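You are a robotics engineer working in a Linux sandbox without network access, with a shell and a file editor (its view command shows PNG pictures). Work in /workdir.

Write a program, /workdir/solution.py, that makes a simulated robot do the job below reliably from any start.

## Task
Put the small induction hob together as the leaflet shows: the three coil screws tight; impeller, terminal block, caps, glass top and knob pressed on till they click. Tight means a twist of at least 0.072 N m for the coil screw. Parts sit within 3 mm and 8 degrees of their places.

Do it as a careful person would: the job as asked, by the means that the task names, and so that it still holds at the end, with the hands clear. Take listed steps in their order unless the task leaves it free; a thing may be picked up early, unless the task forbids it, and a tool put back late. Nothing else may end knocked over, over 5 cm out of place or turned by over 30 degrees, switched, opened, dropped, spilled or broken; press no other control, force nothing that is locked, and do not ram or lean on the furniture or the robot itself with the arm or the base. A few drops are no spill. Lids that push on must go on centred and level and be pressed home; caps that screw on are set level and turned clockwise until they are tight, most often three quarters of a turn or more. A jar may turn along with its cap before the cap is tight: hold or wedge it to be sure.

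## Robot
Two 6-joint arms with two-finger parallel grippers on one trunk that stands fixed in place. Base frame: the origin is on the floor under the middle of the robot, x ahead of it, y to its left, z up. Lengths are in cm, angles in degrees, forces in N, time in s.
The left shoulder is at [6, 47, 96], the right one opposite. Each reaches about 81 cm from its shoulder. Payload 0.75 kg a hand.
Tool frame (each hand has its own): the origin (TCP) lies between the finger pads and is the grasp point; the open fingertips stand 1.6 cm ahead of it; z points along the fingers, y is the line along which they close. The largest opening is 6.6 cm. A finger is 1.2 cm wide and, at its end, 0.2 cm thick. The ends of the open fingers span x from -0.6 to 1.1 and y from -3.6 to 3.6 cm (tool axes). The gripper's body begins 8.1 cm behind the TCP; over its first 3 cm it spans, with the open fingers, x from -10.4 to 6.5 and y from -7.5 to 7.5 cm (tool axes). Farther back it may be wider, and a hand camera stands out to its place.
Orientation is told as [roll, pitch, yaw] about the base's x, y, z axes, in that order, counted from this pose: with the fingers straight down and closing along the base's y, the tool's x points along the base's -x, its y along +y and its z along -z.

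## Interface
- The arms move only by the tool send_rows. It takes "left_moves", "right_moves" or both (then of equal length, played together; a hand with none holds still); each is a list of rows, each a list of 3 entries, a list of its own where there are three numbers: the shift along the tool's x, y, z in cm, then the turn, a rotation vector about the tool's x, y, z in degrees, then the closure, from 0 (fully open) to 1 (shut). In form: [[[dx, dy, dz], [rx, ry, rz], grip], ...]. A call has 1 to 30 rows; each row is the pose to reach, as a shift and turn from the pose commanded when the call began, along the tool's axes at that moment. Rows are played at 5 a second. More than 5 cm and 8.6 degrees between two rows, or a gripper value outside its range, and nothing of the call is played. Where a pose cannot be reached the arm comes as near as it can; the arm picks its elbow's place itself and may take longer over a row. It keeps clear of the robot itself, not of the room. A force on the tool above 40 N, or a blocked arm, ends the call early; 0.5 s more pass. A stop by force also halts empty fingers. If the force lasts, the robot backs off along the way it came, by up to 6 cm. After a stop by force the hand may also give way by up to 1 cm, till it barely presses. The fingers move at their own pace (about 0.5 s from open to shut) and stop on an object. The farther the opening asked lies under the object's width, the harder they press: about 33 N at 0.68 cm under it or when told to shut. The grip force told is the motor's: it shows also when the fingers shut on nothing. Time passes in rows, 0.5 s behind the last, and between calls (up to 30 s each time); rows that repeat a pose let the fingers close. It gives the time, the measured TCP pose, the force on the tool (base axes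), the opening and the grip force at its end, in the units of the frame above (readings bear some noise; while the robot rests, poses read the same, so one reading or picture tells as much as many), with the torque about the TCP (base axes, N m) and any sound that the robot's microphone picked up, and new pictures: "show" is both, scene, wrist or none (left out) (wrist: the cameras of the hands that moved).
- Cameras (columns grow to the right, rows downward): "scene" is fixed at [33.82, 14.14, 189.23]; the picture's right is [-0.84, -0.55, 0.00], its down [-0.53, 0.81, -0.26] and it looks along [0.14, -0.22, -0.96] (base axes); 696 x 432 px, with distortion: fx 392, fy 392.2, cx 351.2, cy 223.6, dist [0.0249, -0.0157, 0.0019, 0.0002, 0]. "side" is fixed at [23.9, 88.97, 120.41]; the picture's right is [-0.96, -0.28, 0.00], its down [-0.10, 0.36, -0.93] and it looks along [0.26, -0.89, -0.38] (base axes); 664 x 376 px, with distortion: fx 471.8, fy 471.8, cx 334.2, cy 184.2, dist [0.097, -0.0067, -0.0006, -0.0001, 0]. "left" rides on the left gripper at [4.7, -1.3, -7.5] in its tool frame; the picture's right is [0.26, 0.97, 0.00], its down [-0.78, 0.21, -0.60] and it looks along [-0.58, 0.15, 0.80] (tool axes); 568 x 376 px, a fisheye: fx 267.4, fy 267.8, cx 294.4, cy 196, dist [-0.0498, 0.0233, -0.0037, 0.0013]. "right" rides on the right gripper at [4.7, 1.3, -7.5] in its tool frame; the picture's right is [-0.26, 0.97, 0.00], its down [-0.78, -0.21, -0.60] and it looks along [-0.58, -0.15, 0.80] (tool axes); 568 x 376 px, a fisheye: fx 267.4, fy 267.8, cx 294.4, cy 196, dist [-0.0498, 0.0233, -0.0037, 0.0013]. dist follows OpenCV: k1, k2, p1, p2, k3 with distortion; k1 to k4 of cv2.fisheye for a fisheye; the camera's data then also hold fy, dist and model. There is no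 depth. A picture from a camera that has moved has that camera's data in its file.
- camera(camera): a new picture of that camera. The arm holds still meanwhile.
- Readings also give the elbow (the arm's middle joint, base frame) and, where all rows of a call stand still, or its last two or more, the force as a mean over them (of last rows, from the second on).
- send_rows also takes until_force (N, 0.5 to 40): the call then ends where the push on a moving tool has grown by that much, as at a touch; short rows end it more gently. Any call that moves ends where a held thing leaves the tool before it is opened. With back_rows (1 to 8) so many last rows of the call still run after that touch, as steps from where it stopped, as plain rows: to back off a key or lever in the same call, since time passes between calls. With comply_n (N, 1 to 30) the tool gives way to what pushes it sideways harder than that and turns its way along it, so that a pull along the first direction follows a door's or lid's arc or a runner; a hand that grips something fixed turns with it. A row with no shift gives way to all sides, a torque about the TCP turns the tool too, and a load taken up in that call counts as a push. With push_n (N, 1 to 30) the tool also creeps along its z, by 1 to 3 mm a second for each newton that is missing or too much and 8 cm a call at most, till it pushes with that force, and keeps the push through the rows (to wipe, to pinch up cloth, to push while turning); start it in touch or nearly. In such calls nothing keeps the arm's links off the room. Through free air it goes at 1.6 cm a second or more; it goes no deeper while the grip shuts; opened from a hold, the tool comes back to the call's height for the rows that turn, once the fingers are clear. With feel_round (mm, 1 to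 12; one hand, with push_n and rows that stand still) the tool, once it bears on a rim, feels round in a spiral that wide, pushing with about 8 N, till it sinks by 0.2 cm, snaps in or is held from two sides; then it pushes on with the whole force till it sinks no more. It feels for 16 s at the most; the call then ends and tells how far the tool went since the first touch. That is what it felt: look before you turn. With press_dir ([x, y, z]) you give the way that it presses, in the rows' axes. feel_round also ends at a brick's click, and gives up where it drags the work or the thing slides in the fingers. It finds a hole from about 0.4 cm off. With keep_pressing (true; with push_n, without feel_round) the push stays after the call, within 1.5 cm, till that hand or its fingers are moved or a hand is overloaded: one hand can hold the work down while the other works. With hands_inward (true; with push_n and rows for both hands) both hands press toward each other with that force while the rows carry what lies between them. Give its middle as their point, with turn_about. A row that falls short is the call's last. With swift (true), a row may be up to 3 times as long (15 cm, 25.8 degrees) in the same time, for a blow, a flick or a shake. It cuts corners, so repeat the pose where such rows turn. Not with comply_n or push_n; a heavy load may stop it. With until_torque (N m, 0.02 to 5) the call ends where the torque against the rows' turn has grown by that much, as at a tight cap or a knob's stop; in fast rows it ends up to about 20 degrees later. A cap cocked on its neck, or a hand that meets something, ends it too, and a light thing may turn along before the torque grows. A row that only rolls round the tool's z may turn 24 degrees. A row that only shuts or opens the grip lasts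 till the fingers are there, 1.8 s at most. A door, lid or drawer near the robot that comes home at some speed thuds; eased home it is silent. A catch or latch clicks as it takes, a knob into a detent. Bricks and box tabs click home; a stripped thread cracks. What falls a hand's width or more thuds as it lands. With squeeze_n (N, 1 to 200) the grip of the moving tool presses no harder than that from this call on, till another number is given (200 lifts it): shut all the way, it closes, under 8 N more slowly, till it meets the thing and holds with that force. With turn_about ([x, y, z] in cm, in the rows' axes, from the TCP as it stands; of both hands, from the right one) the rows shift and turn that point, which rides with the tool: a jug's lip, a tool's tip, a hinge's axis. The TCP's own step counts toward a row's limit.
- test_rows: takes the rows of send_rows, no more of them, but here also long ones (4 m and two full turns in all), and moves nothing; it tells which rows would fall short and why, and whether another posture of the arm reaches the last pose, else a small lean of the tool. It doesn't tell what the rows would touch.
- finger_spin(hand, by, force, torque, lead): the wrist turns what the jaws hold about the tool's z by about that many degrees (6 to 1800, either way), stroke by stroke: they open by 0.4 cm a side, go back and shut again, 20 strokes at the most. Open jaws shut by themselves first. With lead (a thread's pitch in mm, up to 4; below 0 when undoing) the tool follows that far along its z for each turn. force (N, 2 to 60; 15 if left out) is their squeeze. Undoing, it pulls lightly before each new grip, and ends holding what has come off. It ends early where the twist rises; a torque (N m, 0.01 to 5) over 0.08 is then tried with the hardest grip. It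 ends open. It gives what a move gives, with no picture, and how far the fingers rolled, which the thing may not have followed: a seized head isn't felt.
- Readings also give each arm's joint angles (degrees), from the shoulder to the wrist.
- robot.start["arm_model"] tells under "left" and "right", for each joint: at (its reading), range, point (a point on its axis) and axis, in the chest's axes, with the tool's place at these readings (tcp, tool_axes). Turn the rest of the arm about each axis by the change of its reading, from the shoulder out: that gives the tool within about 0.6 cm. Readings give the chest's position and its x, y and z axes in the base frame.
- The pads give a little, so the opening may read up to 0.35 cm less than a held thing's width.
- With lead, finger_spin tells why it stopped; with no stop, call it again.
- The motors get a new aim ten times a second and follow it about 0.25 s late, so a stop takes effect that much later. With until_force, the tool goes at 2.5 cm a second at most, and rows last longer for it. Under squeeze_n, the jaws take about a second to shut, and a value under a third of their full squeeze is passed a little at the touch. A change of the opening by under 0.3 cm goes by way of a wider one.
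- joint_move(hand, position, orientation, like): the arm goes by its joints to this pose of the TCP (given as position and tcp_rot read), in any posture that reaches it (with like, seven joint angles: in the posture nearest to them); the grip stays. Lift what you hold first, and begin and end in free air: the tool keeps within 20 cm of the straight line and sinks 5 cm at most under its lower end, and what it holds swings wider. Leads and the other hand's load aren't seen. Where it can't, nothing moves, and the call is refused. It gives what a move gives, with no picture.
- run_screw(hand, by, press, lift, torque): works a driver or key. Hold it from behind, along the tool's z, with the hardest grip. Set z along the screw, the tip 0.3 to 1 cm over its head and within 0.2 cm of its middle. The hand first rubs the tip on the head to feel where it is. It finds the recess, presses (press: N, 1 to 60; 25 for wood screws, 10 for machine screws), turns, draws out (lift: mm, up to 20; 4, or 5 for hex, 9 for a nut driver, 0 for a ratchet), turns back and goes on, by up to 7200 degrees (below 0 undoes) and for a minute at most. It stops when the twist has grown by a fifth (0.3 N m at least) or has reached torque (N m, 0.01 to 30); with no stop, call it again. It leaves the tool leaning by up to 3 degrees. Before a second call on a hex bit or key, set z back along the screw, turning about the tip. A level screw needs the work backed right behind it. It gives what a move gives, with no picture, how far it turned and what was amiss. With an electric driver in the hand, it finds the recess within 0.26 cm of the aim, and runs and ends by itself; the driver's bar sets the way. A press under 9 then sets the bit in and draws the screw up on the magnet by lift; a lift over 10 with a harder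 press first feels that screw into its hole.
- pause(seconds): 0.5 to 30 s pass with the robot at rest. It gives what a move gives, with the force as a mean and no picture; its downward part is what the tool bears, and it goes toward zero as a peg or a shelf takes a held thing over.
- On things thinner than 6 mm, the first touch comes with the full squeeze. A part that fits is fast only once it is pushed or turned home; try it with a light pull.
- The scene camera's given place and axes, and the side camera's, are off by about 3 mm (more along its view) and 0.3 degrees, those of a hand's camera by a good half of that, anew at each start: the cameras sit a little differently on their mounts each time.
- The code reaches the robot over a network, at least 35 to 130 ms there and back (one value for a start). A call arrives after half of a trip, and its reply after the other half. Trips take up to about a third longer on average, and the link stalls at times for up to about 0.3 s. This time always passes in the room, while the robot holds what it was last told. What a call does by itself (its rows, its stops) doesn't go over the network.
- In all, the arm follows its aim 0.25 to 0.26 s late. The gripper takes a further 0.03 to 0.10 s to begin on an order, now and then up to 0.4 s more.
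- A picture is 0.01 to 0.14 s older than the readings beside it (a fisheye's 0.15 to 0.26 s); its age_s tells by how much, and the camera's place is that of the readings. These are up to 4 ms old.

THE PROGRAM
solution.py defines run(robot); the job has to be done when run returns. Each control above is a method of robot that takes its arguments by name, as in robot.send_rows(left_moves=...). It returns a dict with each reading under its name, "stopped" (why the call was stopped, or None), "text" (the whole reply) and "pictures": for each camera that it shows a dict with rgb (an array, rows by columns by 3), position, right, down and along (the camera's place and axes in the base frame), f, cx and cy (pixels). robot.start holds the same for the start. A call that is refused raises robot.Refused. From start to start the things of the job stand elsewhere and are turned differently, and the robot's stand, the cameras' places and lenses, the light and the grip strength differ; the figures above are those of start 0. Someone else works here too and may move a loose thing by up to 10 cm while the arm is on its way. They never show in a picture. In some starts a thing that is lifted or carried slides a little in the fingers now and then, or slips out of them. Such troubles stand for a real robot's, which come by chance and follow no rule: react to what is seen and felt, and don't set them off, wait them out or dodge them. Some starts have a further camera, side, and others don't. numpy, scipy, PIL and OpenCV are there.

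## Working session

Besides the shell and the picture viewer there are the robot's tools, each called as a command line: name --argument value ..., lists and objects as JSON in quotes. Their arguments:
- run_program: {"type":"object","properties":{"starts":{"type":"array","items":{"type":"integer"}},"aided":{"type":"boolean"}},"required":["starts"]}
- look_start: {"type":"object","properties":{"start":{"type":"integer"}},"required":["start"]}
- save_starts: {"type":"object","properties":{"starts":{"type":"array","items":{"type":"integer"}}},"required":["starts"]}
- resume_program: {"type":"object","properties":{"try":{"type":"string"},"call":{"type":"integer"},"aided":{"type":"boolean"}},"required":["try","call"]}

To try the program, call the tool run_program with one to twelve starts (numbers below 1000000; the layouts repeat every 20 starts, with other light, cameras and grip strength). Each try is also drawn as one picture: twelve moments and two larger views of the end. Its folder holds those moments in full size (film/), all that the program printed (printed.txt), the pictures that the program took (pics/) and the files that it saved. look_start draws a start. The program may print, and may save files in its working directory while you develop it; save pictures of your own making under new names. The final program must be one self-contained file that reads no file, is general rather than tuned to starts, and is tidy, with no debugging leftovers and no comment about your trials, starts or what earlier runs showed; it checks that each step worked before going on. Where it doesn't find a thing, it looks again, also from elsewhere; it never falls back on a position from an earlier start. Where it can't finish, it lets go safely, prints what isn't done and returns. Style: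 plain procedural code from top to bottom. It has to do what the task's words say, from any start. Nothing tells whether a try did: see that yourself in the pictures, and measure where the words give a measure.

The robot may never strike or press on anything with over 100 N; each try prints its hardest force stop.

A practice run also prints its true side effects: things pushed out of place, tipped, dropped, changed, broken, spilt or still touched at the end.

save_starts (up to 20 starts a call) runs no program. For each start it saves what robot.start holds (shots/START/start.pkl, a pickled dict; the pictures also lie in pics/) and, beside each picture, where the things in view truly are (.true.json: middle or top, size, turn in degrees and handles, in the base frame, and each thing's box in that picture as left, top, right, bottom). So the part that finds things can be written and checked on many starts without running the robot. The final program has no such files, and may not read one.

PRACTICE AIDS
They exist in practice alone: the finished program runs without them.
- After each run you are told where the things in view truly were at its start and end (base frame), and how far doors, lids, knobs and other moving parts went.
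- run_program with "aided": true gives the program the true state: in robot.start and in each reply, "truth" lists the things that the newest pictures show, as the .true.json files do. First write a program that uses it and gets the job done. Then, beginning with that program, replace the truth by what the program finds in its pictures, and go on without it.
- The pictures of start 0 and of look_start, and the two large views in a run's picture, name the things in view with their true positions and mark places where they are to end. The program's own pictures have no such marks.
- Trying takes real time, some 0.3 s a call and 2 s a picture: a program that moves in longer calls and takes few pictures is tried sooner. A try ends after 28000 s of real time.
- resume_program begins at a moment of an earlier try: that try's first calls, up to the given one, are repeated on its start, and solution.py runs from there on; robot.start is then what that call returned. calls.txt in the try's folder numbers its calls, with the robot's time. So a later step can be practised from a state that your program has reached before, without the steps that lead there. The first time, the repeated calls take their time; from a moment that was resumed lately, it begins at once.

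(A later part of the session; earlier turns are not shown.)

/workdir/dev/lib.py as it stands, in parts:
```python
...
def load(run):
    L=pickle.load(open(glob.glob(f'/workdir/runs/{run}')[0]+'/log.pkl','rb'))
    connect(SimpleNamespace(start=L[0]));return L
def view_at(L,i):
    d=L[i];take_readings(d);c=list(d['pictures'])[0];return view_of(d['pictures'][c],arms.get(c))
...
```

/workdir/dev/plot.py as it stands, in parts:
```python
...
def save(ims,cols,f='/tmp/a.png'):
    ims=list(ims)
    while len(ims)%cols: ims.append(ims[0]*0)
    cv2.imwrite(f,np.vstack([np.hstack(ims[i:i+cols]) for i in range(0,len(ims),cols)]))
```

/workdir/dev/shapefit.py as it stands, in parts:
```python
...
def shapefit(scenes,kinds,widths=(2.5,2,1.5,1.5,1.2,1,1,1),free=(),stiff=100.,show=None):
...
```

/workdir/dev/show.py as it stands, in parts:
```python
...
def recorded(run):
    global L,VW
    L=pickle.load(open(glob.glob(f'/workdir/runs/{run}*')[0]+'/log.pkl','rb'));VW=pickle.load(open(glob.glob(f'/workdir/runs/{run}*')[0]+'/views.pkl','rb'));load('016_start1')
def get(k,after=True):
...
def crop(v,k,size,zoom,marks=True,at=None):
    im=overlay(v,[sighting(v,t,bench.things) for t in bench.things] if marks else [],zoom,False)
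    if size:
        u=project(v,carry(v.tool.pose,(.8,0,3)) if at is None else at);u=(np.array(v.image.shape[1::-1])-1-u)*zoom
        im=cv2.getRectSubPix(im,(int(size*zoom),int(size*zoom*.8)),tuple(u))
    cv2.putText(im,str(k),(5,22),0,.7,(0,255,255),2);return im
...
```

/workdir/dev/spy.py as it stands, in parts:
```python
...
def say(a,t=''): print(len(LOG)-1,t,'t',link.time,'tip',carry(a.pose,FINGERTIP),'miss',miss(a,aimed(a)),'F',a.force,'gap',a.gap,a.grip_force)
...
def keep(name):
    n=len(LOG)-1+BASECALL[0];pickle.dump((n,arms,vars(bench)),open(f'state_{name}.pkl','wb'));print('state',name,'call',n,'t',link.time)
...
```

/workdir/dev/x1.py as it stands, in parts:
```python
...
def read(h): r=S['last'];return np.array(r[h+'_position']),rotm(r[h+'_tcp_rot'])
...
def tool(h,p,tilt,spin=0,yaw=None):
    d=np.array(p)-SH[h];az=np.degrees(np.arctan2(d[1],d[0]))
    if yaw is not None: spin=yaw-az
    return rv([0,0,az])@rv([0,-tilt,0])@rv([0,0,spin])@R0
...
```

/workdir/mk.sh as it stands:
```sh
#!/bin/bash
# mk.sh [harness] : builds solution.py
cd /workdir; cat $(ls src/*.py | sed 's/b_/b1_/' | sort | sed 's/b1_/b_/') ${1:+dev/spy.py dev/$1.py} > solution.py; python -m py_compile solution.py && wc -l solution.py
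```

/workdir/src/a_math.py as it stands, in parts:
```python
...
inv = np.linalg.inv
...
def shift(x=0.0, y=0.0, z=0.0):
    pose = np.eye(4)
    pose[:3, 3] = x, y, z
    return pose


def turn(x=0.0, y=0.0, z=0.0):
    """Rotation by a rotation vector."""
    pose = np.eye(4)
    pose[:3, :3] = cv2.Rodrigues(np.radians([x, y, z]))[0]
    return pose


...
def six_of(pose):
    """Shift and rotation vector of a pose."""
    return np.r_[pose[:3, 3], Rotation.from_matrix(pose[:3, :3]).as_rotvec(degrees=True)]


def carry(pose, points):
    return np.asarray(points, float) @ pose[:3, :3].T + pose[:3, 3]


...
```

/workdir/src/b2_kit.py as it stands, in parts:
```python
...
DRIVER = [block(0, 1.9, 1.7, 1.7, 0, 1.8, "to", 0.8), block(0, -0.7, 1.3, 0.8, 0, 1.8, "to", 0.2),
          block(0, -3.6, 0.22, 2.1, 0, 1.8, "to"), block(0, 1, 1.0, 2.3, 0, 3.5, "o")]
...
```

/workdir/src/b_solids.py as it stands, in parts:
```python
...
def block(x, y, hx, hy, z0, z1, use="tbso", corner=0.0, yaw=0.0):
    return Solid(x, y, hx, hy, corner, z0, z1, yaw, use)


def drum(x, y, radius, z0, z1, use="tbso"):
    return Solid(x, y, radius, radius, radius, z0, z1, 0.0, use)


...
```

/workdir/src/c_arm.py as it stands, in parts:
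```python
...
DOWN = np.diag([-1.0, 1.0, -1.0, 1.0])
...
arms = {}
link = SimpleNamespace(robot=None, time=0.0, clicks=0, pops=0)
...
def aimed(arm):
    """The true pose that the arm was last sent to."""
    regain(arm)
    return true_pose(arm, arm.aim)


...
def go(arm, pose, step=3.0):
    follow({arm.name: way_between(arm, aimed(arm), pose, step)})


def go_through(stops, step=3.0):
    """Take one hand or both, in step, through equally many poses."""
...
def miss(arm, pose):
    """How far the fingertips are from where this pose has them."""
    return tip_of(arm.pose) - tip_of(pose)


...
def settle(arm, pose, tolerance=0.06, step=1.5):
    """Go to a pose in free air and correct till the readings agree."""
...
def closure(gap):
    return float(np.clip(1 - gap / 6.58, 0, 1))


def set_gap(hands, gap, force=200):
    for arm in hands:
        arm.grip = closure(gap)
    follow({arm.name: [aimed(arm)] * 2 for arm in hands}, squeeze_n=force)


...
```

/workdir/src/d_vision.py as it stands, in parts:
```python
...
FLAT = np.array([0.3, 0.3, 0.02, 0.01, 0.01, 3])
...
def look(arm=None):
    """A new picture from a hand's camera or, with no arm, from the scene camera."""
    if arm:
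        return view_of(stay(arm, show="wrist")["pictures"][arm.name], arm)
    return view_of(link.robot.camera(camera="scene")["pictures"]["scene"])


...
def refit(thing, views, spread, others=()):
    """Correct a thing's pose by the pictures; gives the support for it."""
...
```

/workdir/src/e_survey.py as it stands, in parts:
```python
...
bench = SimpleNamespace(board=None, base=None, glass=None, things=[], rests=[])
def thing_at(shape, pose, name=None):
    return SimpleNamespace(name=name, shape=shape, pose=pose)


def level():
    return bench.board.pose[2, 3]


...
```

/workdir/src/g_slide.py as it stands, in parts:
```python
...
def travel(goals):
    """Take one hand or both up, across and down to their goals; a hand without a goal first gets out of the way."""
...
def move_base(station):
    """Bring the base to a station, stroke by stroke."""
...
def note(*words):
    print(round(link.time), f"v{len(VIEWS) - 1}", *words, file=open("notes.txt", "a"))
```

resume_program --try "032_start18" --call 868 --aided true

```text
start 18: the program ran to its end; ended at 1581 s after 129 calls; force stops 0; side effects: none; picture: runs/033_start18/film.png
truly, at the start (base frame, cm): cooling fan frame middle [69.8, -41.5, 76.0], turned -90.0 degrees; green power module middle [49.8, -23.5, 77.1], turned -90.0 degrees; key and display strip middle [39.8, -1.5, 78.1], turned -90.0 degrees; touch key spring middle [52.8, -34.5, 76.0], turned -90.0 degrees; touch key spring middle [52.8, -39.0, 76.0], turned -90.0 degrees; air baffle middle [46.8, -41.5, 76.3], turned -90.0 degrees; induction coil middle [65.4, -25.5, 76.8], turned -90.0 degrees; sensor holder middle [52.8, -43.5, 75.9], turned -90.0 degrees; heat sensor middle [40.8, -32.5, 76.0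], turned -90.0 degrees; fan impeller middle [60.3, -41.5, 75.9], turned -90.0 degrees; red retaining cap middle [39.8, 15.0, 75.8], turned -90.0 degrees; red retaining cap middle [39.8, 19.4, 75.8], turned -90.0 degrees; red retaining cap middle [39.8, 23.8, 75.8], turned -90.0 degrees; red retaining cap middle [39.8, 28.2, 75.8], turned -90.0 degrees; mains terminal block middle [46.8, -34.0, 76.0], turned -90.0 degrees; coil screw middle [40.8, -17.5, 75.8], turned -90.0 degrees
truly, at the end (base frame, cm): cooling fan frame middle [61.3, 4.9, 77.2], turned 1.0 degrees; green power module middle [50.1, 0.7, 77.6], turned 1.0 degrees; key and display strip middle [54.3, -16.3, 81.1], turned 1.0 degrees; touch key spring middle [48.9, -16.4, 80.2], turned -61.0 degrees; touch key spring middle [51.4, -16.3, 80.2], turned -76.0 degrees; air baffle middle [61.5, -1.8, 77.5], turned 1.0 degrees; induction coil middle [54.0, -0.9, 79.4], turned 1.0 degrees; sensor holder middle [52.8, -43.5, 75.9], turned -90.0 degrees; heat sensor middle [40.8, -32.5, 76.0], turned -90.0 degrees; fan impeller middle [61.3, 4.9, 77.9], turned 136.0 degrees; red retaining cap middle [62.0, -16.1, 80.1], turned -33.0 degrees; red retaining cap middle [44.5, -2.2, 77.5], turned -45.0 degrees; red retaining cap middle [46.6, -16.4, 80.1], turned -5.0 degrees; mains terminal block middle [46.8, 7.6, 77.3], turned 1.0 degrees; coil screw middle [40.8, -17.5, 75.8], turned -90.0 degrees; coil screw middle [47.2, -6.1, 78.9], turned -179.0 degrees
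  [94] stopped in row 20 (right hand): the torque grew by the amount asked; the commanded pose is now the measured one
  [95] stopped in row 4 (right hand): the torque grew by the amount asked; the commanded pose is now the measured one
  [96] stopped in row 4 (right hand): the torque grew by the amount asked; the commanded pose is now the measured one
  [97] stopped in row 5 (right hand): the torque grew by the amount asked; the commanded pose is now the measured one
  [98] stopped in row 5 (right hand): the torque grew by the amount asked; the commanded pose is now the measured one
  [99] stopped in row 13 (right hand): the torque grew by the amount asked; the commanded pose is now the measured one
  [100] stopped in row 3 (right hand): the torque grew by the amount asked; the commanded pose is now the measured one
  [101] stopped in row 17 (right hand): the torque grew by the amount asked; the commanded pose is now the measured one
```

```bash
cd /workdir; cut -c1-150 runs/033_start18/notes.txt | grep -v 'confirm'
```

```text
1368 v0 down [-0.01 -0.13 -0.08]
1377 v0 g 0.62 None -64.6 [ 0.2  -0.04 -0.06] 0.17 1.04 14.3 [-126.0]
1379 v0 g 0.62 None -41.1 [ 0.3  -0.25 -0.06] 0.24 1.3 33.5 [-126.0]
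1382 v0 g 0.62 None -16.0 [ 0.75 -1.15 -0.28] 0.05 0.52 0.0 []
1384 v0    th 0.03 None -6.8 [ 0.74 -1.18 -0.32] 0.06 0.52 0.1 []
1397 v1 down [-0.08 -0.14 -0.02]
1403 v1 g 0.52 None -63.5 [-0.01 -0.05  0.03] 0.0 0.75 16.2 [-48.0]
1405 v1 g 0.52 None -39.5 [-0.08 -0.08  0.02] 0.04 0.78 16.6 [-71.0]
1408 v1    th 0.03 None -30.4 [-0.1  -0.06  0.03] 0.03 0.75 16.2 [-79.0]
1426 v2 down [-0.16  0.02 -0.07]
1430 v2 g 0.42 None -63.5 [-0.11  0.2  -0.07] 0.0 0.78 24.4 [-87.0]
1432 v2 g 0.42 None -39.8 [-0.03  0.28 -0.02] 0.1 0.81 24.3 [-104.0]
1434 v2    th 0.03 None -30.6 [ 0.01  0.28 -0.01] 0.06 0.78 24.3 [-113.0]
1448 v3 down [-0.07 -0.07  0.04]
1450 v3 fast None -67.7 [-0.02 -0.04  0.07] 0.0 0.75 25.8 [-131.0]
1451 v3 fast None -47.7 [-0.03 -0.04  0.06] -0.01 0.75 26.5 [-151.0]
1452 v3 fast None -27.9 [-0.05 -0.05  0.06] 0.06 0.75 26.3 [-165.0]
1467 v4 down [-0.1  -0.04 -0.01]
1470 v4 undo None -20.8 [-0.05 -0.05 -0.01] -0.04 0.75 33.4 [-141.0]
1471 v4 undo None -45.0 [-0.03 -0.11  0.01] -0.01 0.75 32.7 [-117.0]
1472 v4 undo None -68.9 [ 0.01 -0.1   0.01] -0.02 0.75 33.1 [-93.0]
1486 v5 down [-0.04 -0.05  0.05]
1493 v5 th 0.02 None -67.9 [-0.02 -0.05  0.03] 0.04 0.75 32.5 [-112.0]
1497 v5 th 0.02 stopped in row 20  -49.2 [-0.03 -0.05  0.02] -0.01 0.75 33.2 [-130.0]
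1499 v5 th 0.02 stopped in row 4 ( -47.6 [-0.03 -0.04  0.02] -0.05 0.75 32.7 [-132.0]
1500 v5 th 0.02 stopped in row 4 ( -46.1 [-0.03 -0.04  0.02] -0.01 0.75 32.9 [-134.0]
1503 v5 th 0.03 stopped in row 5 ( -42.9 [-0.03 -0.04  0.02] -0.01 0.75 32.0 [-137.0]
1505 v5 th 0.04 stopped in row 5 ( -39.5 [-0.03 -0.04  0.02] -0.01 0.75 33.1 [-140.0]
1509 v5 th 0.05 stopped in row 13  -28.5 [-0.04 -0.04  0.02] 0.02 0.75 32.9 [-151.0]
1511 v5 th 0.06 stopped in row 3 ( -27.1 [-0.04 -0.03  0.02] -0.01 0.75 32.5 [-153.0]
1518 v5 th 0.07 stopped in row 17  -12.2 [-0.03 -0.02  0.02] -0.02 0.72 32.4 [-165.0]
1524 v5 th 0.08 None 7.1 [-0.02  0.    0.02] 0.05 0.75 33.1 [-165.0]
1532 v5 th 0.09 None 27.1 [-0.03 -0.01  0.02] 0.11 0.75 32.9 []
1537 v5 th 0.1 None 46.7 [ 0.01 -0.02  0.03] 0.06 0.78 32.4 [-175.0]
1541 v5 th 0.11 None 67.1 [ 0.02 -0.04  0.03] 0.05 0.72 33.3 [-175.0]
1548 v5 th 0.12 None 87.1 [ 0.01 -0.06  0.04] 0.11 0.72 32.9 [-178.0]
1553 v5 th 0.13 None 107.3 [ 0.03 -0.18  0.03] 0.03 0.75 33.0 [-179.0]
1573 v6 down [0.07 0.03 0.14]
1575 v6 fast None -67.8 [ 0.02 -0.03  0.06] 0.07 0.72 33.0 [-179.0]
1576 v6 fast None -47.8 [ 0.04 -0.11  0.  ] 0.08 0.75 33.0 [-179.0]
1577 v6 fast None -27.5 [-0.02 -0.23  0.  ] 0.01 0.7 33.3 [-179.0]
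```

```bash
cd /workdir
python - <<'EOF'
import json,glob
for f in sorted(glob.glob('shots/*/pics/*.true.json')):
    d=json.load(open(f))
    T=d if isinstance(d,list) else d.get('things',d)
    for t in T:
        if 'driver' in str(t): print(f,t)
EOF
python - <<'EOF'
exec(open('/workdir/dev/show.py').read())
ims=[]
for st in ('0','1','2','10','18','33'):
    L=load('016_start'+st);E,T=pickle.load(open(f'/workdir/dev/data/found{st}.pkl','rb')) if glob.glob(f'/workdir/dev/data/found{st}.pkl') else (None,None)
    k=0
    for i,d in enumerate(L[1:],1):
        if 'left' in d['pictures']:
            v=view_at(L,i)
            if k in(0,3): ims.append(crop(v,i,130,3,False,np.array([39.9,38,77])))
            k+=1
save(ims,4)
EOF
```

```text
(no output)
```

View /tmp/a.png

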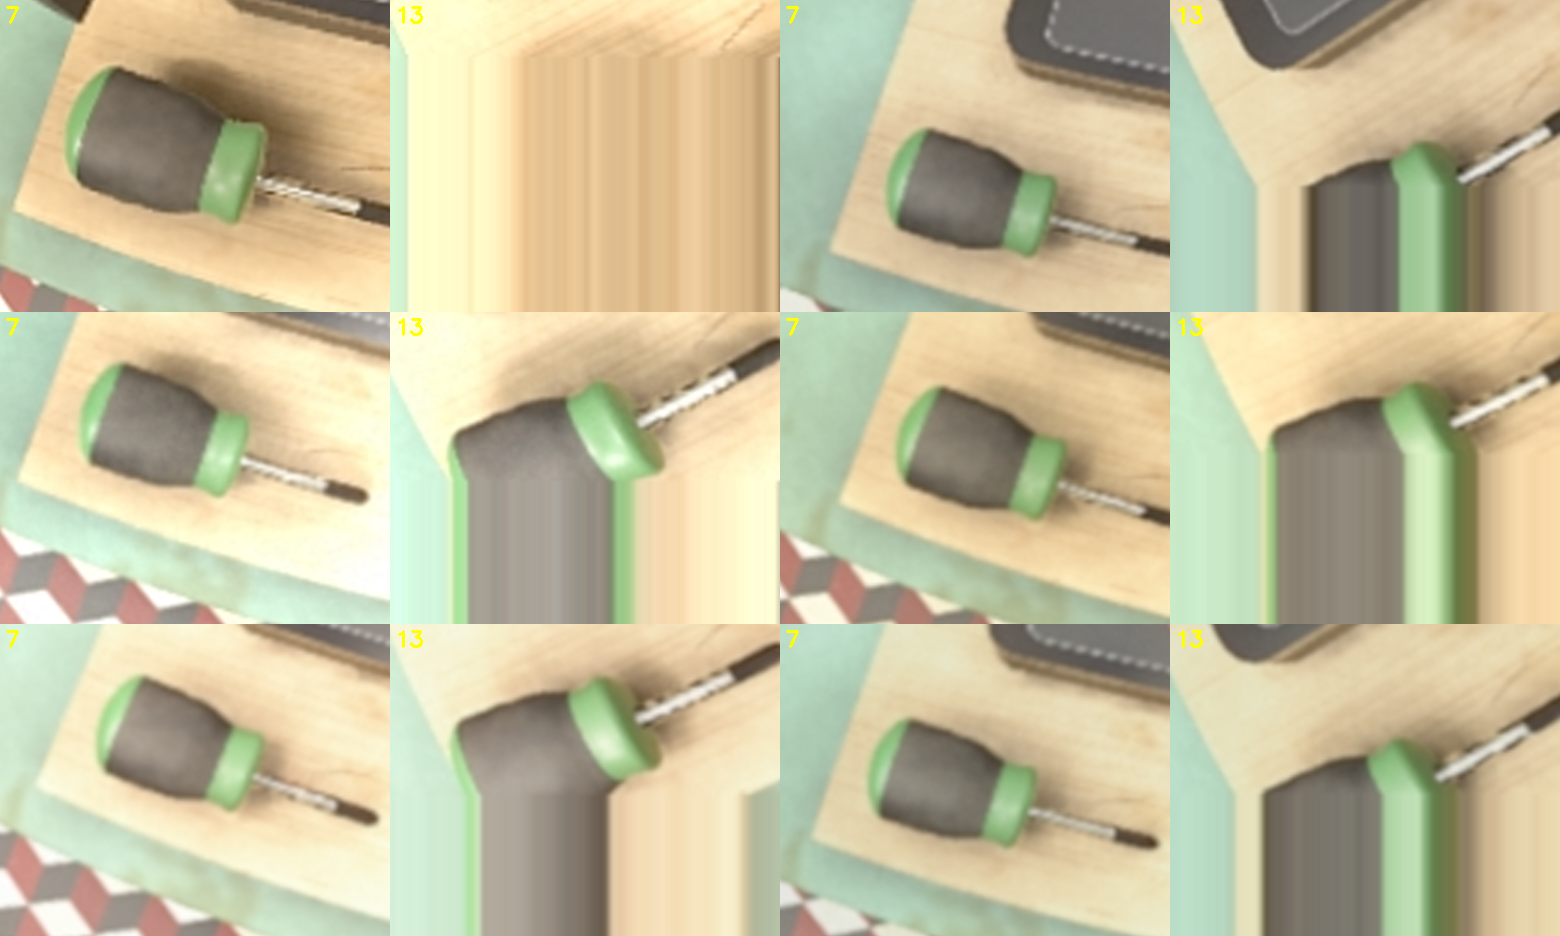

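```bash
cd /workdir && cat > dev/x5.py <<'EOF'
RESUME='/workdir/runs/028_start18/state_out.pkl'
def main():
    move_base(shift(54,7.3,level())@turn(z=90));keep('left')
    a=arms['left'];d=next(t for t in bench.things if t.name=='screwdriver');R=link.robot
    print(six_of(d.pose))
    a.grip=closure(4.8)
    G=lambda lean,z=0: d.pose@shift(0,1.8,1.7+z)@turn(z=-90)@turn(y=-lean)@DOWN@shift(-.24)
    travel({'left':G(0,5)});v=look(a);print(refit(d,[v],FLAT),six_of(d.pose))
    go(a,G(-30,5));look(a)
    go(a,G(40,4));look(a);settle(a,G(40,2.5),.1);go(a,G(40,0),.6);say(a,'at');look(a)
    set_gap([a],0);say(a,'closed');look(a)
    go(a,G(40,4),1);look(a)
    go_through({'left':[G(0,9),G(-50,9.5)]});look(a);R.camera(camera='scene');keep('held')
    for z in np.arange(6.8,4,-.25):
        go(a,G(-50,z),.5);note('down',z,miss(a,aimed(a)),a.force)
        if miss(a,aimed(a))[2]>.3: break
    z+=miss(a,aimed(a))[2]
    a.load=np.array([0,0,-7.]);go(a,G(-50,z));look(a)
    for l in (-40,-30,-20,-10,0):
        go(a,G(l,z));note('pivot',l,miss(a,aimed(a)),a.force,a.gap);z+=min(0,miss(a,aimed(a))[2]);look(a)
    a.load=np.zeros(3);go(a,G(0,z+2),.6);look(a);R.camera(camera='scene');keep('pivoted')
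EOF
./mk.sh x5
```

```text
1564 solution.py
```

resume_program --try "028_start18" --call 645 --aided true

```text
start 18: the program ran to its end; ended at 1053 s after 52 calls; force stops 0; side effects: hob driver is still touched; picture: runs/034_start18/film.png
truly, at the start (base frame, cm): cooling fan frame middle [69.8, -41.5, 76.0], turned -90.0 degrees; green power module middle [49.8, -23.5, 77.1], turned -90.0 degrees; key and display strip middle [39.8, -1.5, 78.1], turned -90.0 degrees; touch key spring middle [52.8, -34.5, 76.0], turned -90.0 degrees; touch key spring middle [52.8, -39.0, 76.0], turned -90.0 degrees; air baffle middle [46.8, -41.5, 76.3], turned -90.0 degrees; induction coil middle [65.4, -25.5, 76.8], turned -90.0 degrees; sensor holder middle [52.8, -43.5, 75.9], turned -90.0 degrees; heat sensor middle [40.8, -32.5, 76.0], turned -90.0 degrees; fan impeller middle [60.3, -41.5, 75.9], turned -90.0 degrees; red retaining cap middle [39.8, 15.0, 75.8], turned -90.0 degrees; red retaining cap middle [39.8, 19.4, 75.8], turned -90.0 degrees; red retaining cap middle [39.8, 23.8, 75.8], turned -90.0 degrees; red retaining cap middle [39.8, 28.2, 75.8], turned -90.0 degrees; mains terminal block middle [46.8, -34.0, 76.0], turned -90.0 degrees; coil screw middle [40.8, -17.5, 75.8], turned -90.0 degrees
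truly, at the end (base frame, cm): cooling fan frame middle [61.8, 16.6, 77.2], turned 1.0 degrees; green power module middle [50.5, 12.5, 77.6], turned 1.0 degrees; key and display strip middle [54.5, -4.5, 81.1], turned 1.0 degrees; touch key spring middle [49.1, -4.5, 80.2], turned -59.0 degrees; touch key spring middle [51.6, -4.5, 80.2], turned -76.0 degrees; air baffle middle [61.8, 9.9, 77.5], turned 1.0 degrees; induction coil middle [54.3, 10.9, 79.4], turned 1.0 degrees; sensor holder middle [52.8, -43.5, 75.9], turned -90.0 degrees; heat sensor middle [40.8, -32.5, 76.0], turned -90.0 degrees; fan impeller middle [61.8, 16.6, 77.9], turned 136.0 degrees; red retaining cap middle [62.2, -4.4, 80.1], turned -34.0 degrees; red retaining cap middle [44.8, 9.6, 77.5], turned -45.0 degrees; red retaining cap middle [46.8, -4.6, 80.1], turned -5.0 degrees; mains terminal block middle [47.2, 19.5, 77.3], turned 1.0 degrees; coil screw middle [40.8, -17.5, 75.8], turned -90.0 degrees; coil screw middle [40.8, -21.5, 75.8], turned -90.0 degrees
state left call 660 t 999.2
[39.74 38.76 75.31  0.   -0.    0.17]
0.5726808047852562 [39.58 38.11 75.32  0.   -0.   -1.18]
24 at t 1019.4 tip [39.65 38.99 75.78] miss [ 0.05  0.1  -0.03] F [-3.4  0.5  2.3] gap 4.76 0.0
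26 closed t 1021.8 tip [39.71 39.01 75.74] miss [ 0.11  0.12 -0.07] F [-3.14 -0.42  4.46] gap 3.39 33.0
state held call 677 t 1030.2
state pivoted call 697 t 1052.4
```

```bash
cd /workdir; cut -c1-150 runs/034_start18/notes.txt | grep -v 'slide'; python - <<'EOF'
exec(open('/workdir/dev/show.py').read())
recorded('034');print(len(VW))
save([crop(get(k),k,300,1,False) for k in range(2,len(VW))],5)
EOF
```

```text
985 v1 confirm base 0.69 [-0.25  0.14 -0.02 -0.14  0.08 -0.25]
1032 v8 down 6.8 [ 0.08 -0.21 -0.13] [-1.3  0.7  1.4]
1034 v8 down 6.55 [ 0.09 -0.23  0.01] [-0.2 -0.1  1.2]
1035 v8 down 6.3 [ 0.04 -0.18 -0.08] [-0.4 -0.1  1. ]
1036 v8 down 6.05 [ 0.05 -0.19  0.15] [-1.5 -1.3  5.2]
1037 v8 down 5.8 [ 0.1  -0.21  0.39] [-2.9 -0.1 11. ]
1040 v9 pivot -40 [ 0.   -0.06  0.03] [ 0.4 -1.3  7.2] 3.39
1042 v10 pivot -30 [-0.07 -0.07  0.05] [ 2.1 -1.   5.1] 3.36
1045 v11 pivot -20 [-0.2  -0.03  0.04] [ 1.4 -0.7  5.2] 3.33
1047 v12 pivot -10 [-0.22  0.04 -0.04] [ 0.3 -1.2  4.7] 3.31
1049 v13 pivot 0 [-0.21  0.24 -0.07] [1. 0. 5.] 3.31
16
```

View /tmp/a.png

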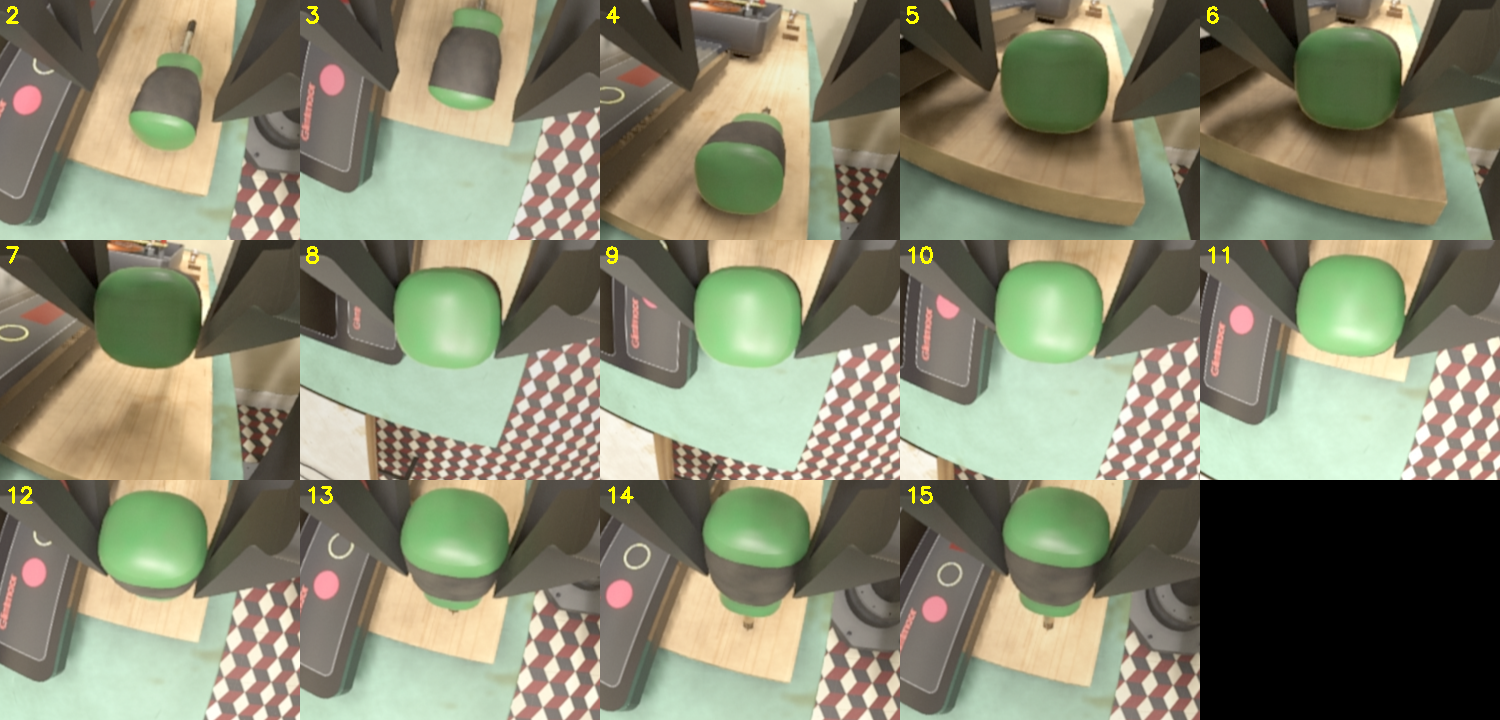

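```bash
cd /workdir; cat dev/shapefit.py; cat dev/t_shape3.py; python - <<'EOF'
exec(open('/workdir/dev/show.py').read())
recorded('034')
S=[drum(0,0,.2,.3,4.4,'so'),block(0,0,1.25,1.25,4.6,5.5,'tbso',.8),block(0,0,1.7,1.7,7.2,9.2,'tso',1.1)]
ims=[]
for k in (2,3,4,15):
    v=get(k);d=next(t for t in bench.things if t.name=='screwdriver')
    if k==2: P=shift(39.58,38.11,75.32)@turn(z=-1)@shift(0,-6,1.7)@turn(x=-90)
    t=thing_at(S,P if k<15 else v.tool.pose@shift(.24,0,7.85)@turn(y=180))
    bench.things=[t];ims.append(crop(v,k,190,4,True,carry(t.pose,(0,0,6))))
save(ims,2)
EOF
```

```text
# joint fit of camera poses and solids' sizes. scenes: list of (view, things); kinds: name -> shape list (changed in place)
def tagged(view,thing,others):
    eye=carry(inv(thing.pose),view.pose[:3,3]);R=[]
    for i,so in enumerate(thing.shape):
        for k,l in enumerate('tbs'):
            if l=='t' and 'r' in so.use: l='r'
            if l in so.use:
                e=edges_of([so._replace(use=l)],eye);R.append(np.c_[e,np.full(len(e),3*i+k)])
    E=np.vstack(R);W=carry(thing.pose,E[:,:3])
    E=E[(sample(view.free,project(view,W[None]))[0]>.9)&(norm(W-view.pose[:3,3],axis=1)<42)];E=E[~hidden_by(thing.shape,E[:,:3],eye,-.03)]
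    for o in others:
        if o is not thing: T=inv(o.pose)@thing.pose;E=E[~hidden_by(o.shape,carry(T,E[:,:3]),carry(T,eye),-.03)]
    return E
def shapefit(scenes,kinds,widths=(2.5,2,1.5,1.5,1.2,1,1,1),free=(),stiff=100.,show=None):
    off={};n=6*len(scenes)
    for k,s in kinds.items(): off[k]=n;n+=6*len(s)
    for w in widths:
        H=np.zeros((n,n));b=np.zeros(n);cnt={k:np.zeros((3*len(s),2)) for k,s in kinds.items()}
        for vi,(v,T) in enumerate(scenes):
            for t in T:
                E=tagged(v,t,[o for o in T if len(o.shape)>6])
                if not len(E): continue
                J,r,sup,wt=edge_offsets(v,t,E[:,:6],w);idx=E[:,6].astype(int);np.add.at(cnt[t.name],idx,np.c_[sup*wt,wt])
                Jw=J[:,:3]@t.pose[:3,:3].T;A=np.zeros((len(E),6+6*len(t.shape)))
                A[:,:6]=-np.c_[Jw,np.radians(np.cross(carry(t.pose,E[:,:3])-v.pose[:3,3],Jw))]
                for i,so in enumerate(t.shape):
                    k=idx//3==i;sp=turn(z=so.yaw)[:2,:2];loc=(E[k,:2]-(so.x,so.y))@sp/(so.hx,so.hy);Jl=J[k,:2]@sp*loc
                    if so.hx==so.hy: Jl=np.c_[Jl.sum(1),0*Jl[:,0]]
                    A[k,6+6*i:12+6*i]=np.c_[J[k,:2],Jl,J[k,2]*(idx[k]%3==1),J[k,2]*(idx[k]%3==0)]
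                ww=wt*sup/(sup+.3)/(.5+w)**2;c=np.r_[6*vi+np.arange(6),off[t.name]+np.arange(6*len(t.shape))]
                H[np.ix_(c,c)]+=A.T@(A*ww[:,None]);b[c]+=A.T@(ww*r)
        pr=np.r_[np.full(6*len(scenes),1.),np.full(n-6*len(scenes),stiff)]
        for k,s in kinds.items():
            for i,so in enumerate(s):
                if so.x==so.y==0 and k not in free: pr[off[k]+6*i:off[k]+6*i+2]=1e9
                if so.z0==0: pr[off[k]+6*i+4]=1e9
                if so.z1==0: pr[off[k]+6*i+5]=1e9
        d=np.linalg.solve(H+np.diag(pr),b)
        for vi,(v,T) in enumerate(scenes): p=v.pose[:3,3].copy();v.pose=shift(*p)@nudge(d[6*vi:6*vi+6])@shift(*-p)@v.pose
        for k,s in kinds.items():
            for i,so in enumerate(s):
                e=d[off[k]+6*i:off[k]+6*i+6].round(4);hx=max(.03,so.hx+e[2]);hy=hx if so.hx==so.hy else max(.03,so.hy+e[3]);z1=so.z1+e[5]
                s[i]=so._replace(x=so.x+e[0],y=so.y+e[1],hx=hx,hy=hy,corner=hx if so.corner==so.hx else so.corner,z0=z1 if so.z0==so.z1 else so.z0+e[4],z1=z1)
    for k,s in kinds.items():
        if show and k not in show: continue
        print(k)
        for i,so in enumerate(s):
            if so.use!='o': print(f'  {i} {so.x:.2f} {so.y:.2f} h {so.hx:.2f}'+(f' {so.hy:.2f}' if so.hx!=so.hy else '')+' z'+(f' {so.z0:.2f}' if 'b' in so.use else '')+f' {so.z1:.2f}',' '.join(f'{l}{100*c[0]/c[1]:.0f}' for l,c in zip('tbs',cnt[k][3*i:3*i+3]) if c[1]))
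exec(open('/workdir/dev/show.py').read());exec(open('/workdir/dev/shapefit.py').read())
kinds={'base':list(BASE)};S=[]
for run,ks in (('020',None),):
    recorded(run)
    for k in range(len(VW)):
        v=get(k);b=bench.base;b.shape=kinds['base'];s=refit(b,[v],(.3,.3,.1,.2,.2,1.2));n=len(sighting(v,b)[2]);print(k,round(s,2),n,end='; ')
        if s>.55 and n>300: S.append((v,[b]))
shapefit(S,kinds,(1.5,1.2,1,1,1))
```

View /tmp/a.png

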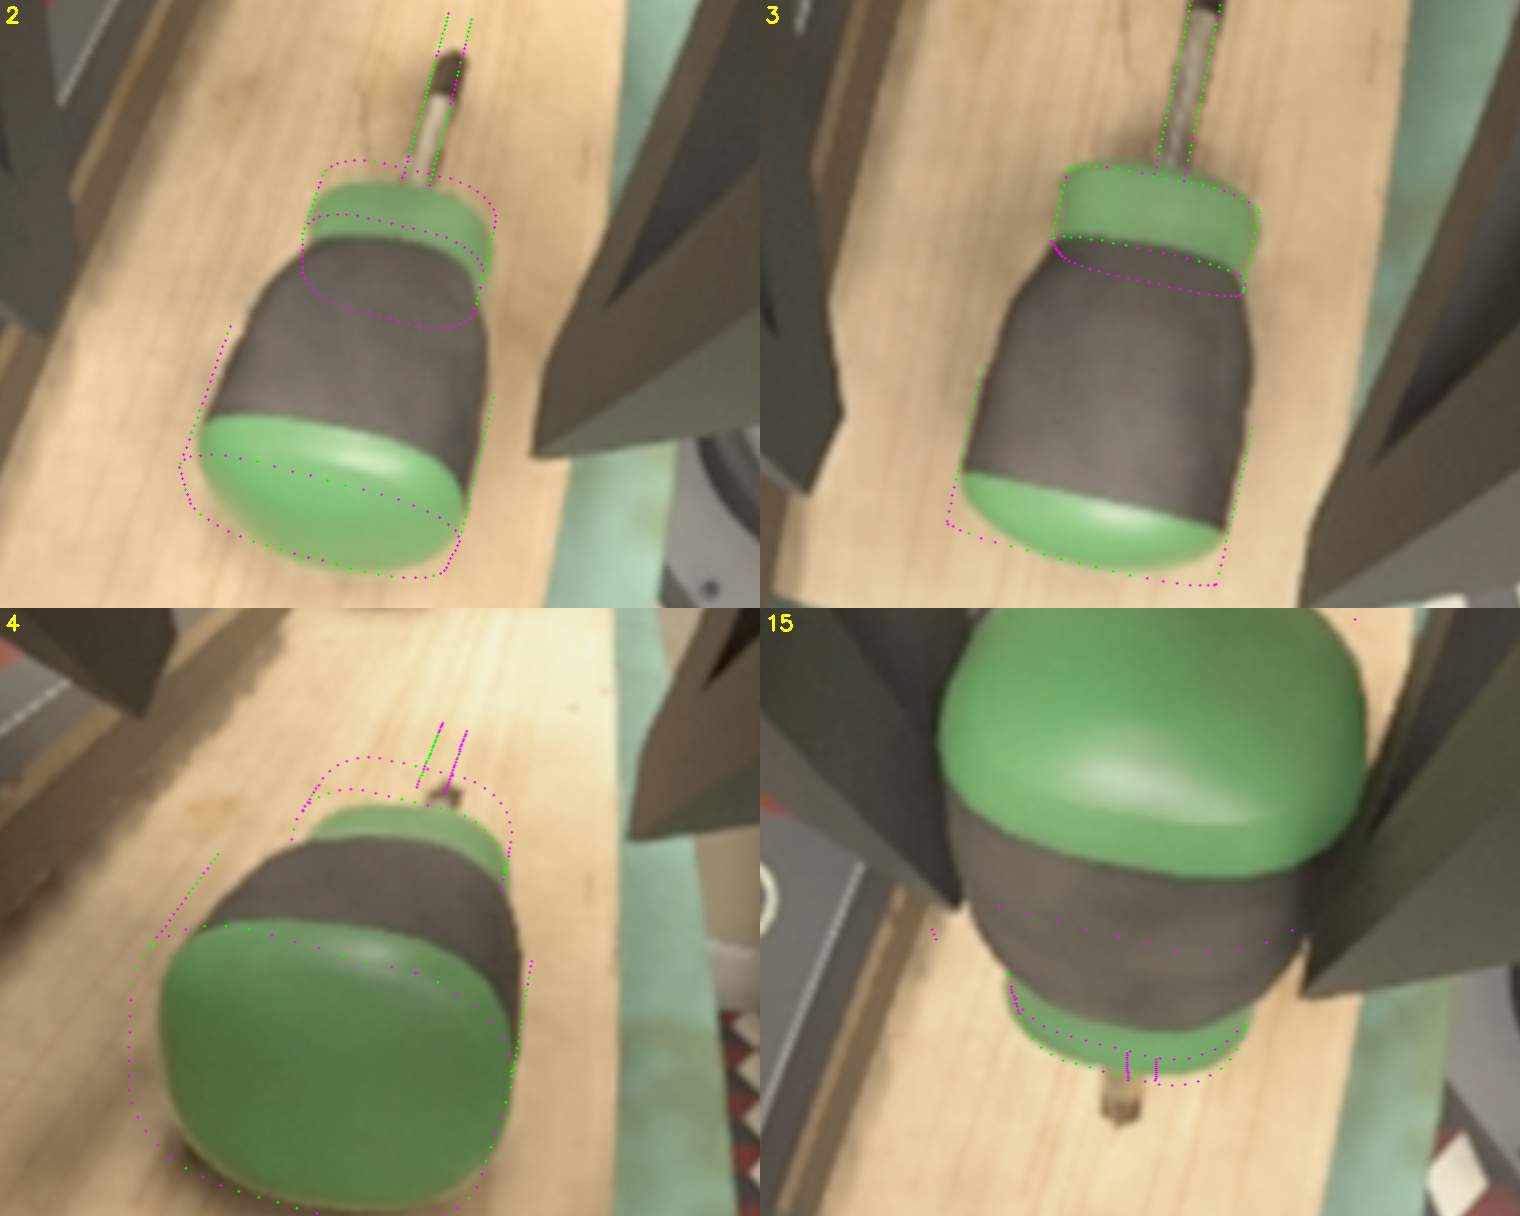

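```bash
cd /workdir && cat > dev/t_driver.py <<'EOF'
exec(open('/workdir/dev/show.py').read());exec(open('/workdir/dev/shapefit.py').read())
recorded('034')
S=[drum(0,0,.22,.3,1.2,'so'),drum(0,0,.2,1.2,4.2,'so'),block(0,0,1.25,1.25,4.3,5.2,'tbso',.9),block(0,0,1.2,1.2,5.2,6.1,'o',.9),block(0,0,1.55,1.55,6.1,6.6,'o',1.2),block(0,0,1.68,1.68,6.6,8.4,'tso',1.2),block(0,0,1.62,1.62,8.4,8.8,'o',1.2)]
P=shift(39.58,38.11,75.32)@turn(z=-1)@shift(0,1.8,1.8)@turn(x=-80)@shift(z=-7.3)
t=thing_at(S,P,'d');V=[get(k) for k in (2,3,4,5)]
print(refit(t,V,(.3,.3,.3,4,2,1)))
H=[]
for k,a in ((15,0),(13,10),(12,20)):
    v=get(k);h=thing_at(S,v.tool.pose@shift(.24)@turn(y=-a)@shift(0,0,7.7)@turn(y=180)@turn(z=90),'d');print(refit(h,[v],(.1,.3,.3,3,1,1)));H.append((v,[h]))
for it in range(4):
    keep=[v.pose for v in V]+[v.pose for v,_ in H]
    shapefit([(v,[t]) for v in V]+H,{'d':S},(2,1.5,1.2,1),stiff=20.,show=['d'] if it==3 else ['x'])
    for v,p in zip(V+[v for v,_ in H],keep): v.pose=p
    print(refit(t,V,(.1,.1,.1,1,1,1)),[refit(h[0],[v],(.1,.2,.2,2,1,1)) for v,h in H])
print('tip',t.pose[:3,3],'axis',t.pose[:3,2],'belly',carry(t.pose,(0,0,7.5)))
for v,h in H: T=inv(v.tool.pose)@h[0].pose;print(T[:3,3],T[:3,2],carry(T,(0,0,7.5)))
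ims=[]
for v,T in [(v,[t]) for v in V[:3]]+H: bench.things=T;ims.append(crop(v,0,190,3,True,carry(T[0].pose,(0,0,6))))
save(ims,3)
EOF
python dev/t_driver.py
```

```text
0.6674612005974913
0.6628563811923983
0.6029539005409523
0.7301870687536985
0.6603465477117949 [np.float64(0.7077135047287111), np.float64(0.49923092331457064), np.float64(0.6862871479991686)]
0.6522571421400833 [np.float64(0.7353811842013245), np.float64(0.5358901147419745), np.float64(0.6793698689805955)]
0.6507262072782716 [np.float64(0.757204194265609), np.float64(0.5383984476038642), np.float64(0.6403179499362944)]
d
  0 0.00 0.00 h 0.29 z 1.20 s77
  1 0.00 0.00 h 0.26 z 4.20 s57
  2 0.00 0.00 h 1.33 z 4.25 5.24 t53 b72 s44
  5 0.00 0.00 h 1.68 z 8.38 t74 s86
0.6524580648907322 [np.float64(0.7673901822796741), np.float64(0.5651072128600726), np.float64(0.6592673880890872)]
tip [39.56 32.43 75.81] axis [-0.    0.99  0.11] belly [39.55 39.88 76.66]
[0.72 0.17 7.6 ] [-0.14 -0.01 -0.99] [-0.33  0.06  0.17]
[-1.24  0.08  7.97] [ 0.09  0.   -1.  ] [-0.53  0.1   0.51]
[-2.97 -0.17  7.11] [ 0.39  0.03 -0.92] [-0.07  0.03  0.2 ]
```

View /tmp/a.png

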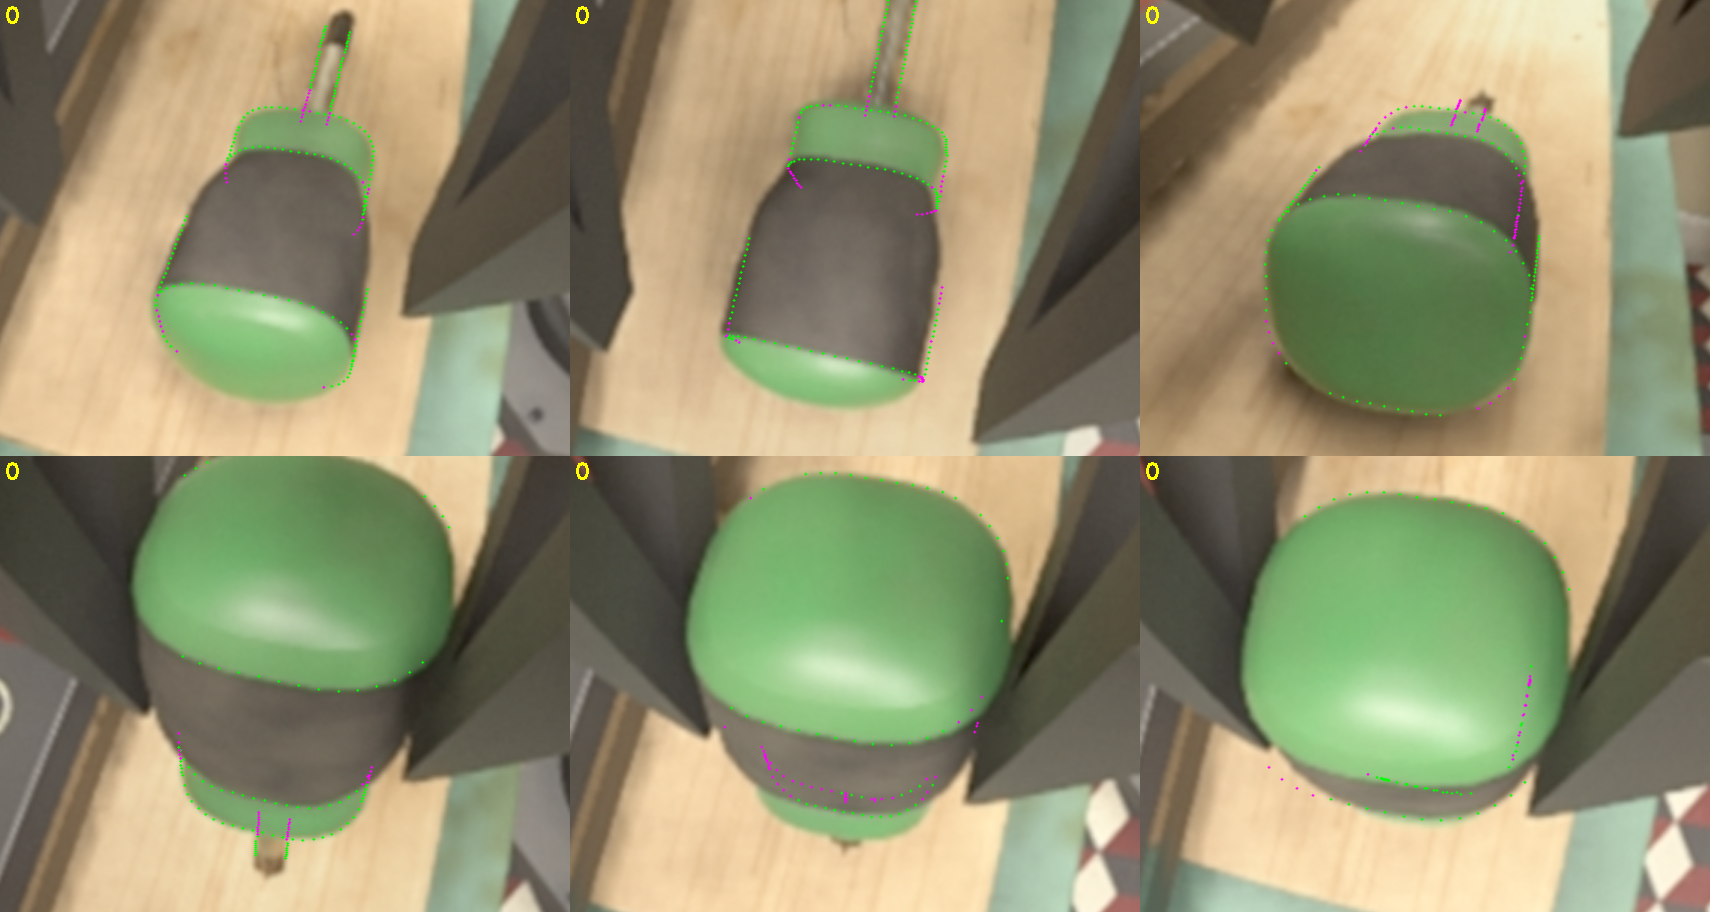

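```bash
cd /workdir && python - <<'EOF'
s=open('dev/t_driver.py').read()
a=s.index("S=[");b=s.index("t=thing_at")
s=s[:a]+'''S=[drum(0,0,.08,0,.4,'bo'),drum(0,0,.24,.45,1.55,'tbs'),drum(0,0,.22,1.55,4.55,'so'),block(0,0,1.33,1.25,4.55,5.54,'tbso',1.0),block(0,0,1.3,1.22,4.6,6.4,'o',.8),block(0,0,1.55,1.45,6.4,6.9,'o',.8),block(0,0,1.68,1.58,6.9,8.68,'tso',1.25),block(0,0,1.6,1.5,8,9.1,'o',.8)]
P=shift(39.58,38.11,75.32)@turn(z=0)@shift(0,-6,.55)@turn(x=-83.5)
'''+s[b:]
s=s.replace("((15,0),(13,10),(12,20))","((15,-6),(14,-6),(7,44))").replace("shift(.24)@turn(y=-a)@shift(0,0,7.7)","shift(-.2)@turn(y=-a)@shift(0,0,7.9)").replace("(0,0,7.5)","(0,0,7.8)")
open('dev/t_driver.py','w').write(s)
EOF
python dev/t_driver.py
```

```text
0.6856325181589273
0.7019495253265848
0.7087419485258754
0.7401532665424884
0.668331851220082 [np.float64(0.734928979355968), np.float64(0.7262400808540928), np.float64(0.6550189220391494)]
0.6612974279162662 [np.float64(0.7341069614489781), np.float64(0.7337333959144952), np.float64(0.6534525584551695)]
0.663994401536483 [np.float64(0.7382367670793926), np.float64(0.7370853107618317), np.float64(0.6566136392757391)]
d
  0 0.00 0.00 h 0.24 z 0.00 0.40 b95
  1 0.00 0.00 h 0.29 z 0.09 1.34 t33 b88 s86
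  2 0.00 0.00 h 0.27 z 4.55 s50
  3 0.00 0.00 h 1.39 1.31 z 4.47 5.49 t58 b77 s37
  6 0.00 0.00 h 1.68 1.64 z 8.67 t79 s83
0.6473253391795848 [np.float64(0.732197409803738), np.float64(0.7409812612450061), np.float64(0.6573229190569196)]
tip [39.55 32.22 75.68] axis [0.   0.99 0.14] belly [39.55 39.95 76.76]
[0.7  0.2  7.84] [-0.13 -0.02 -0.99] [-0.29  0.04  0.1 ]
[0.69 0.19 7.85] [-0.13 -0.02 -0.99] [-0.3   0.04  0.12]
[-5.32 -0.01  5.63] [ 0.71  0.02 -0.71] [0.21 0.11 0.13]
```

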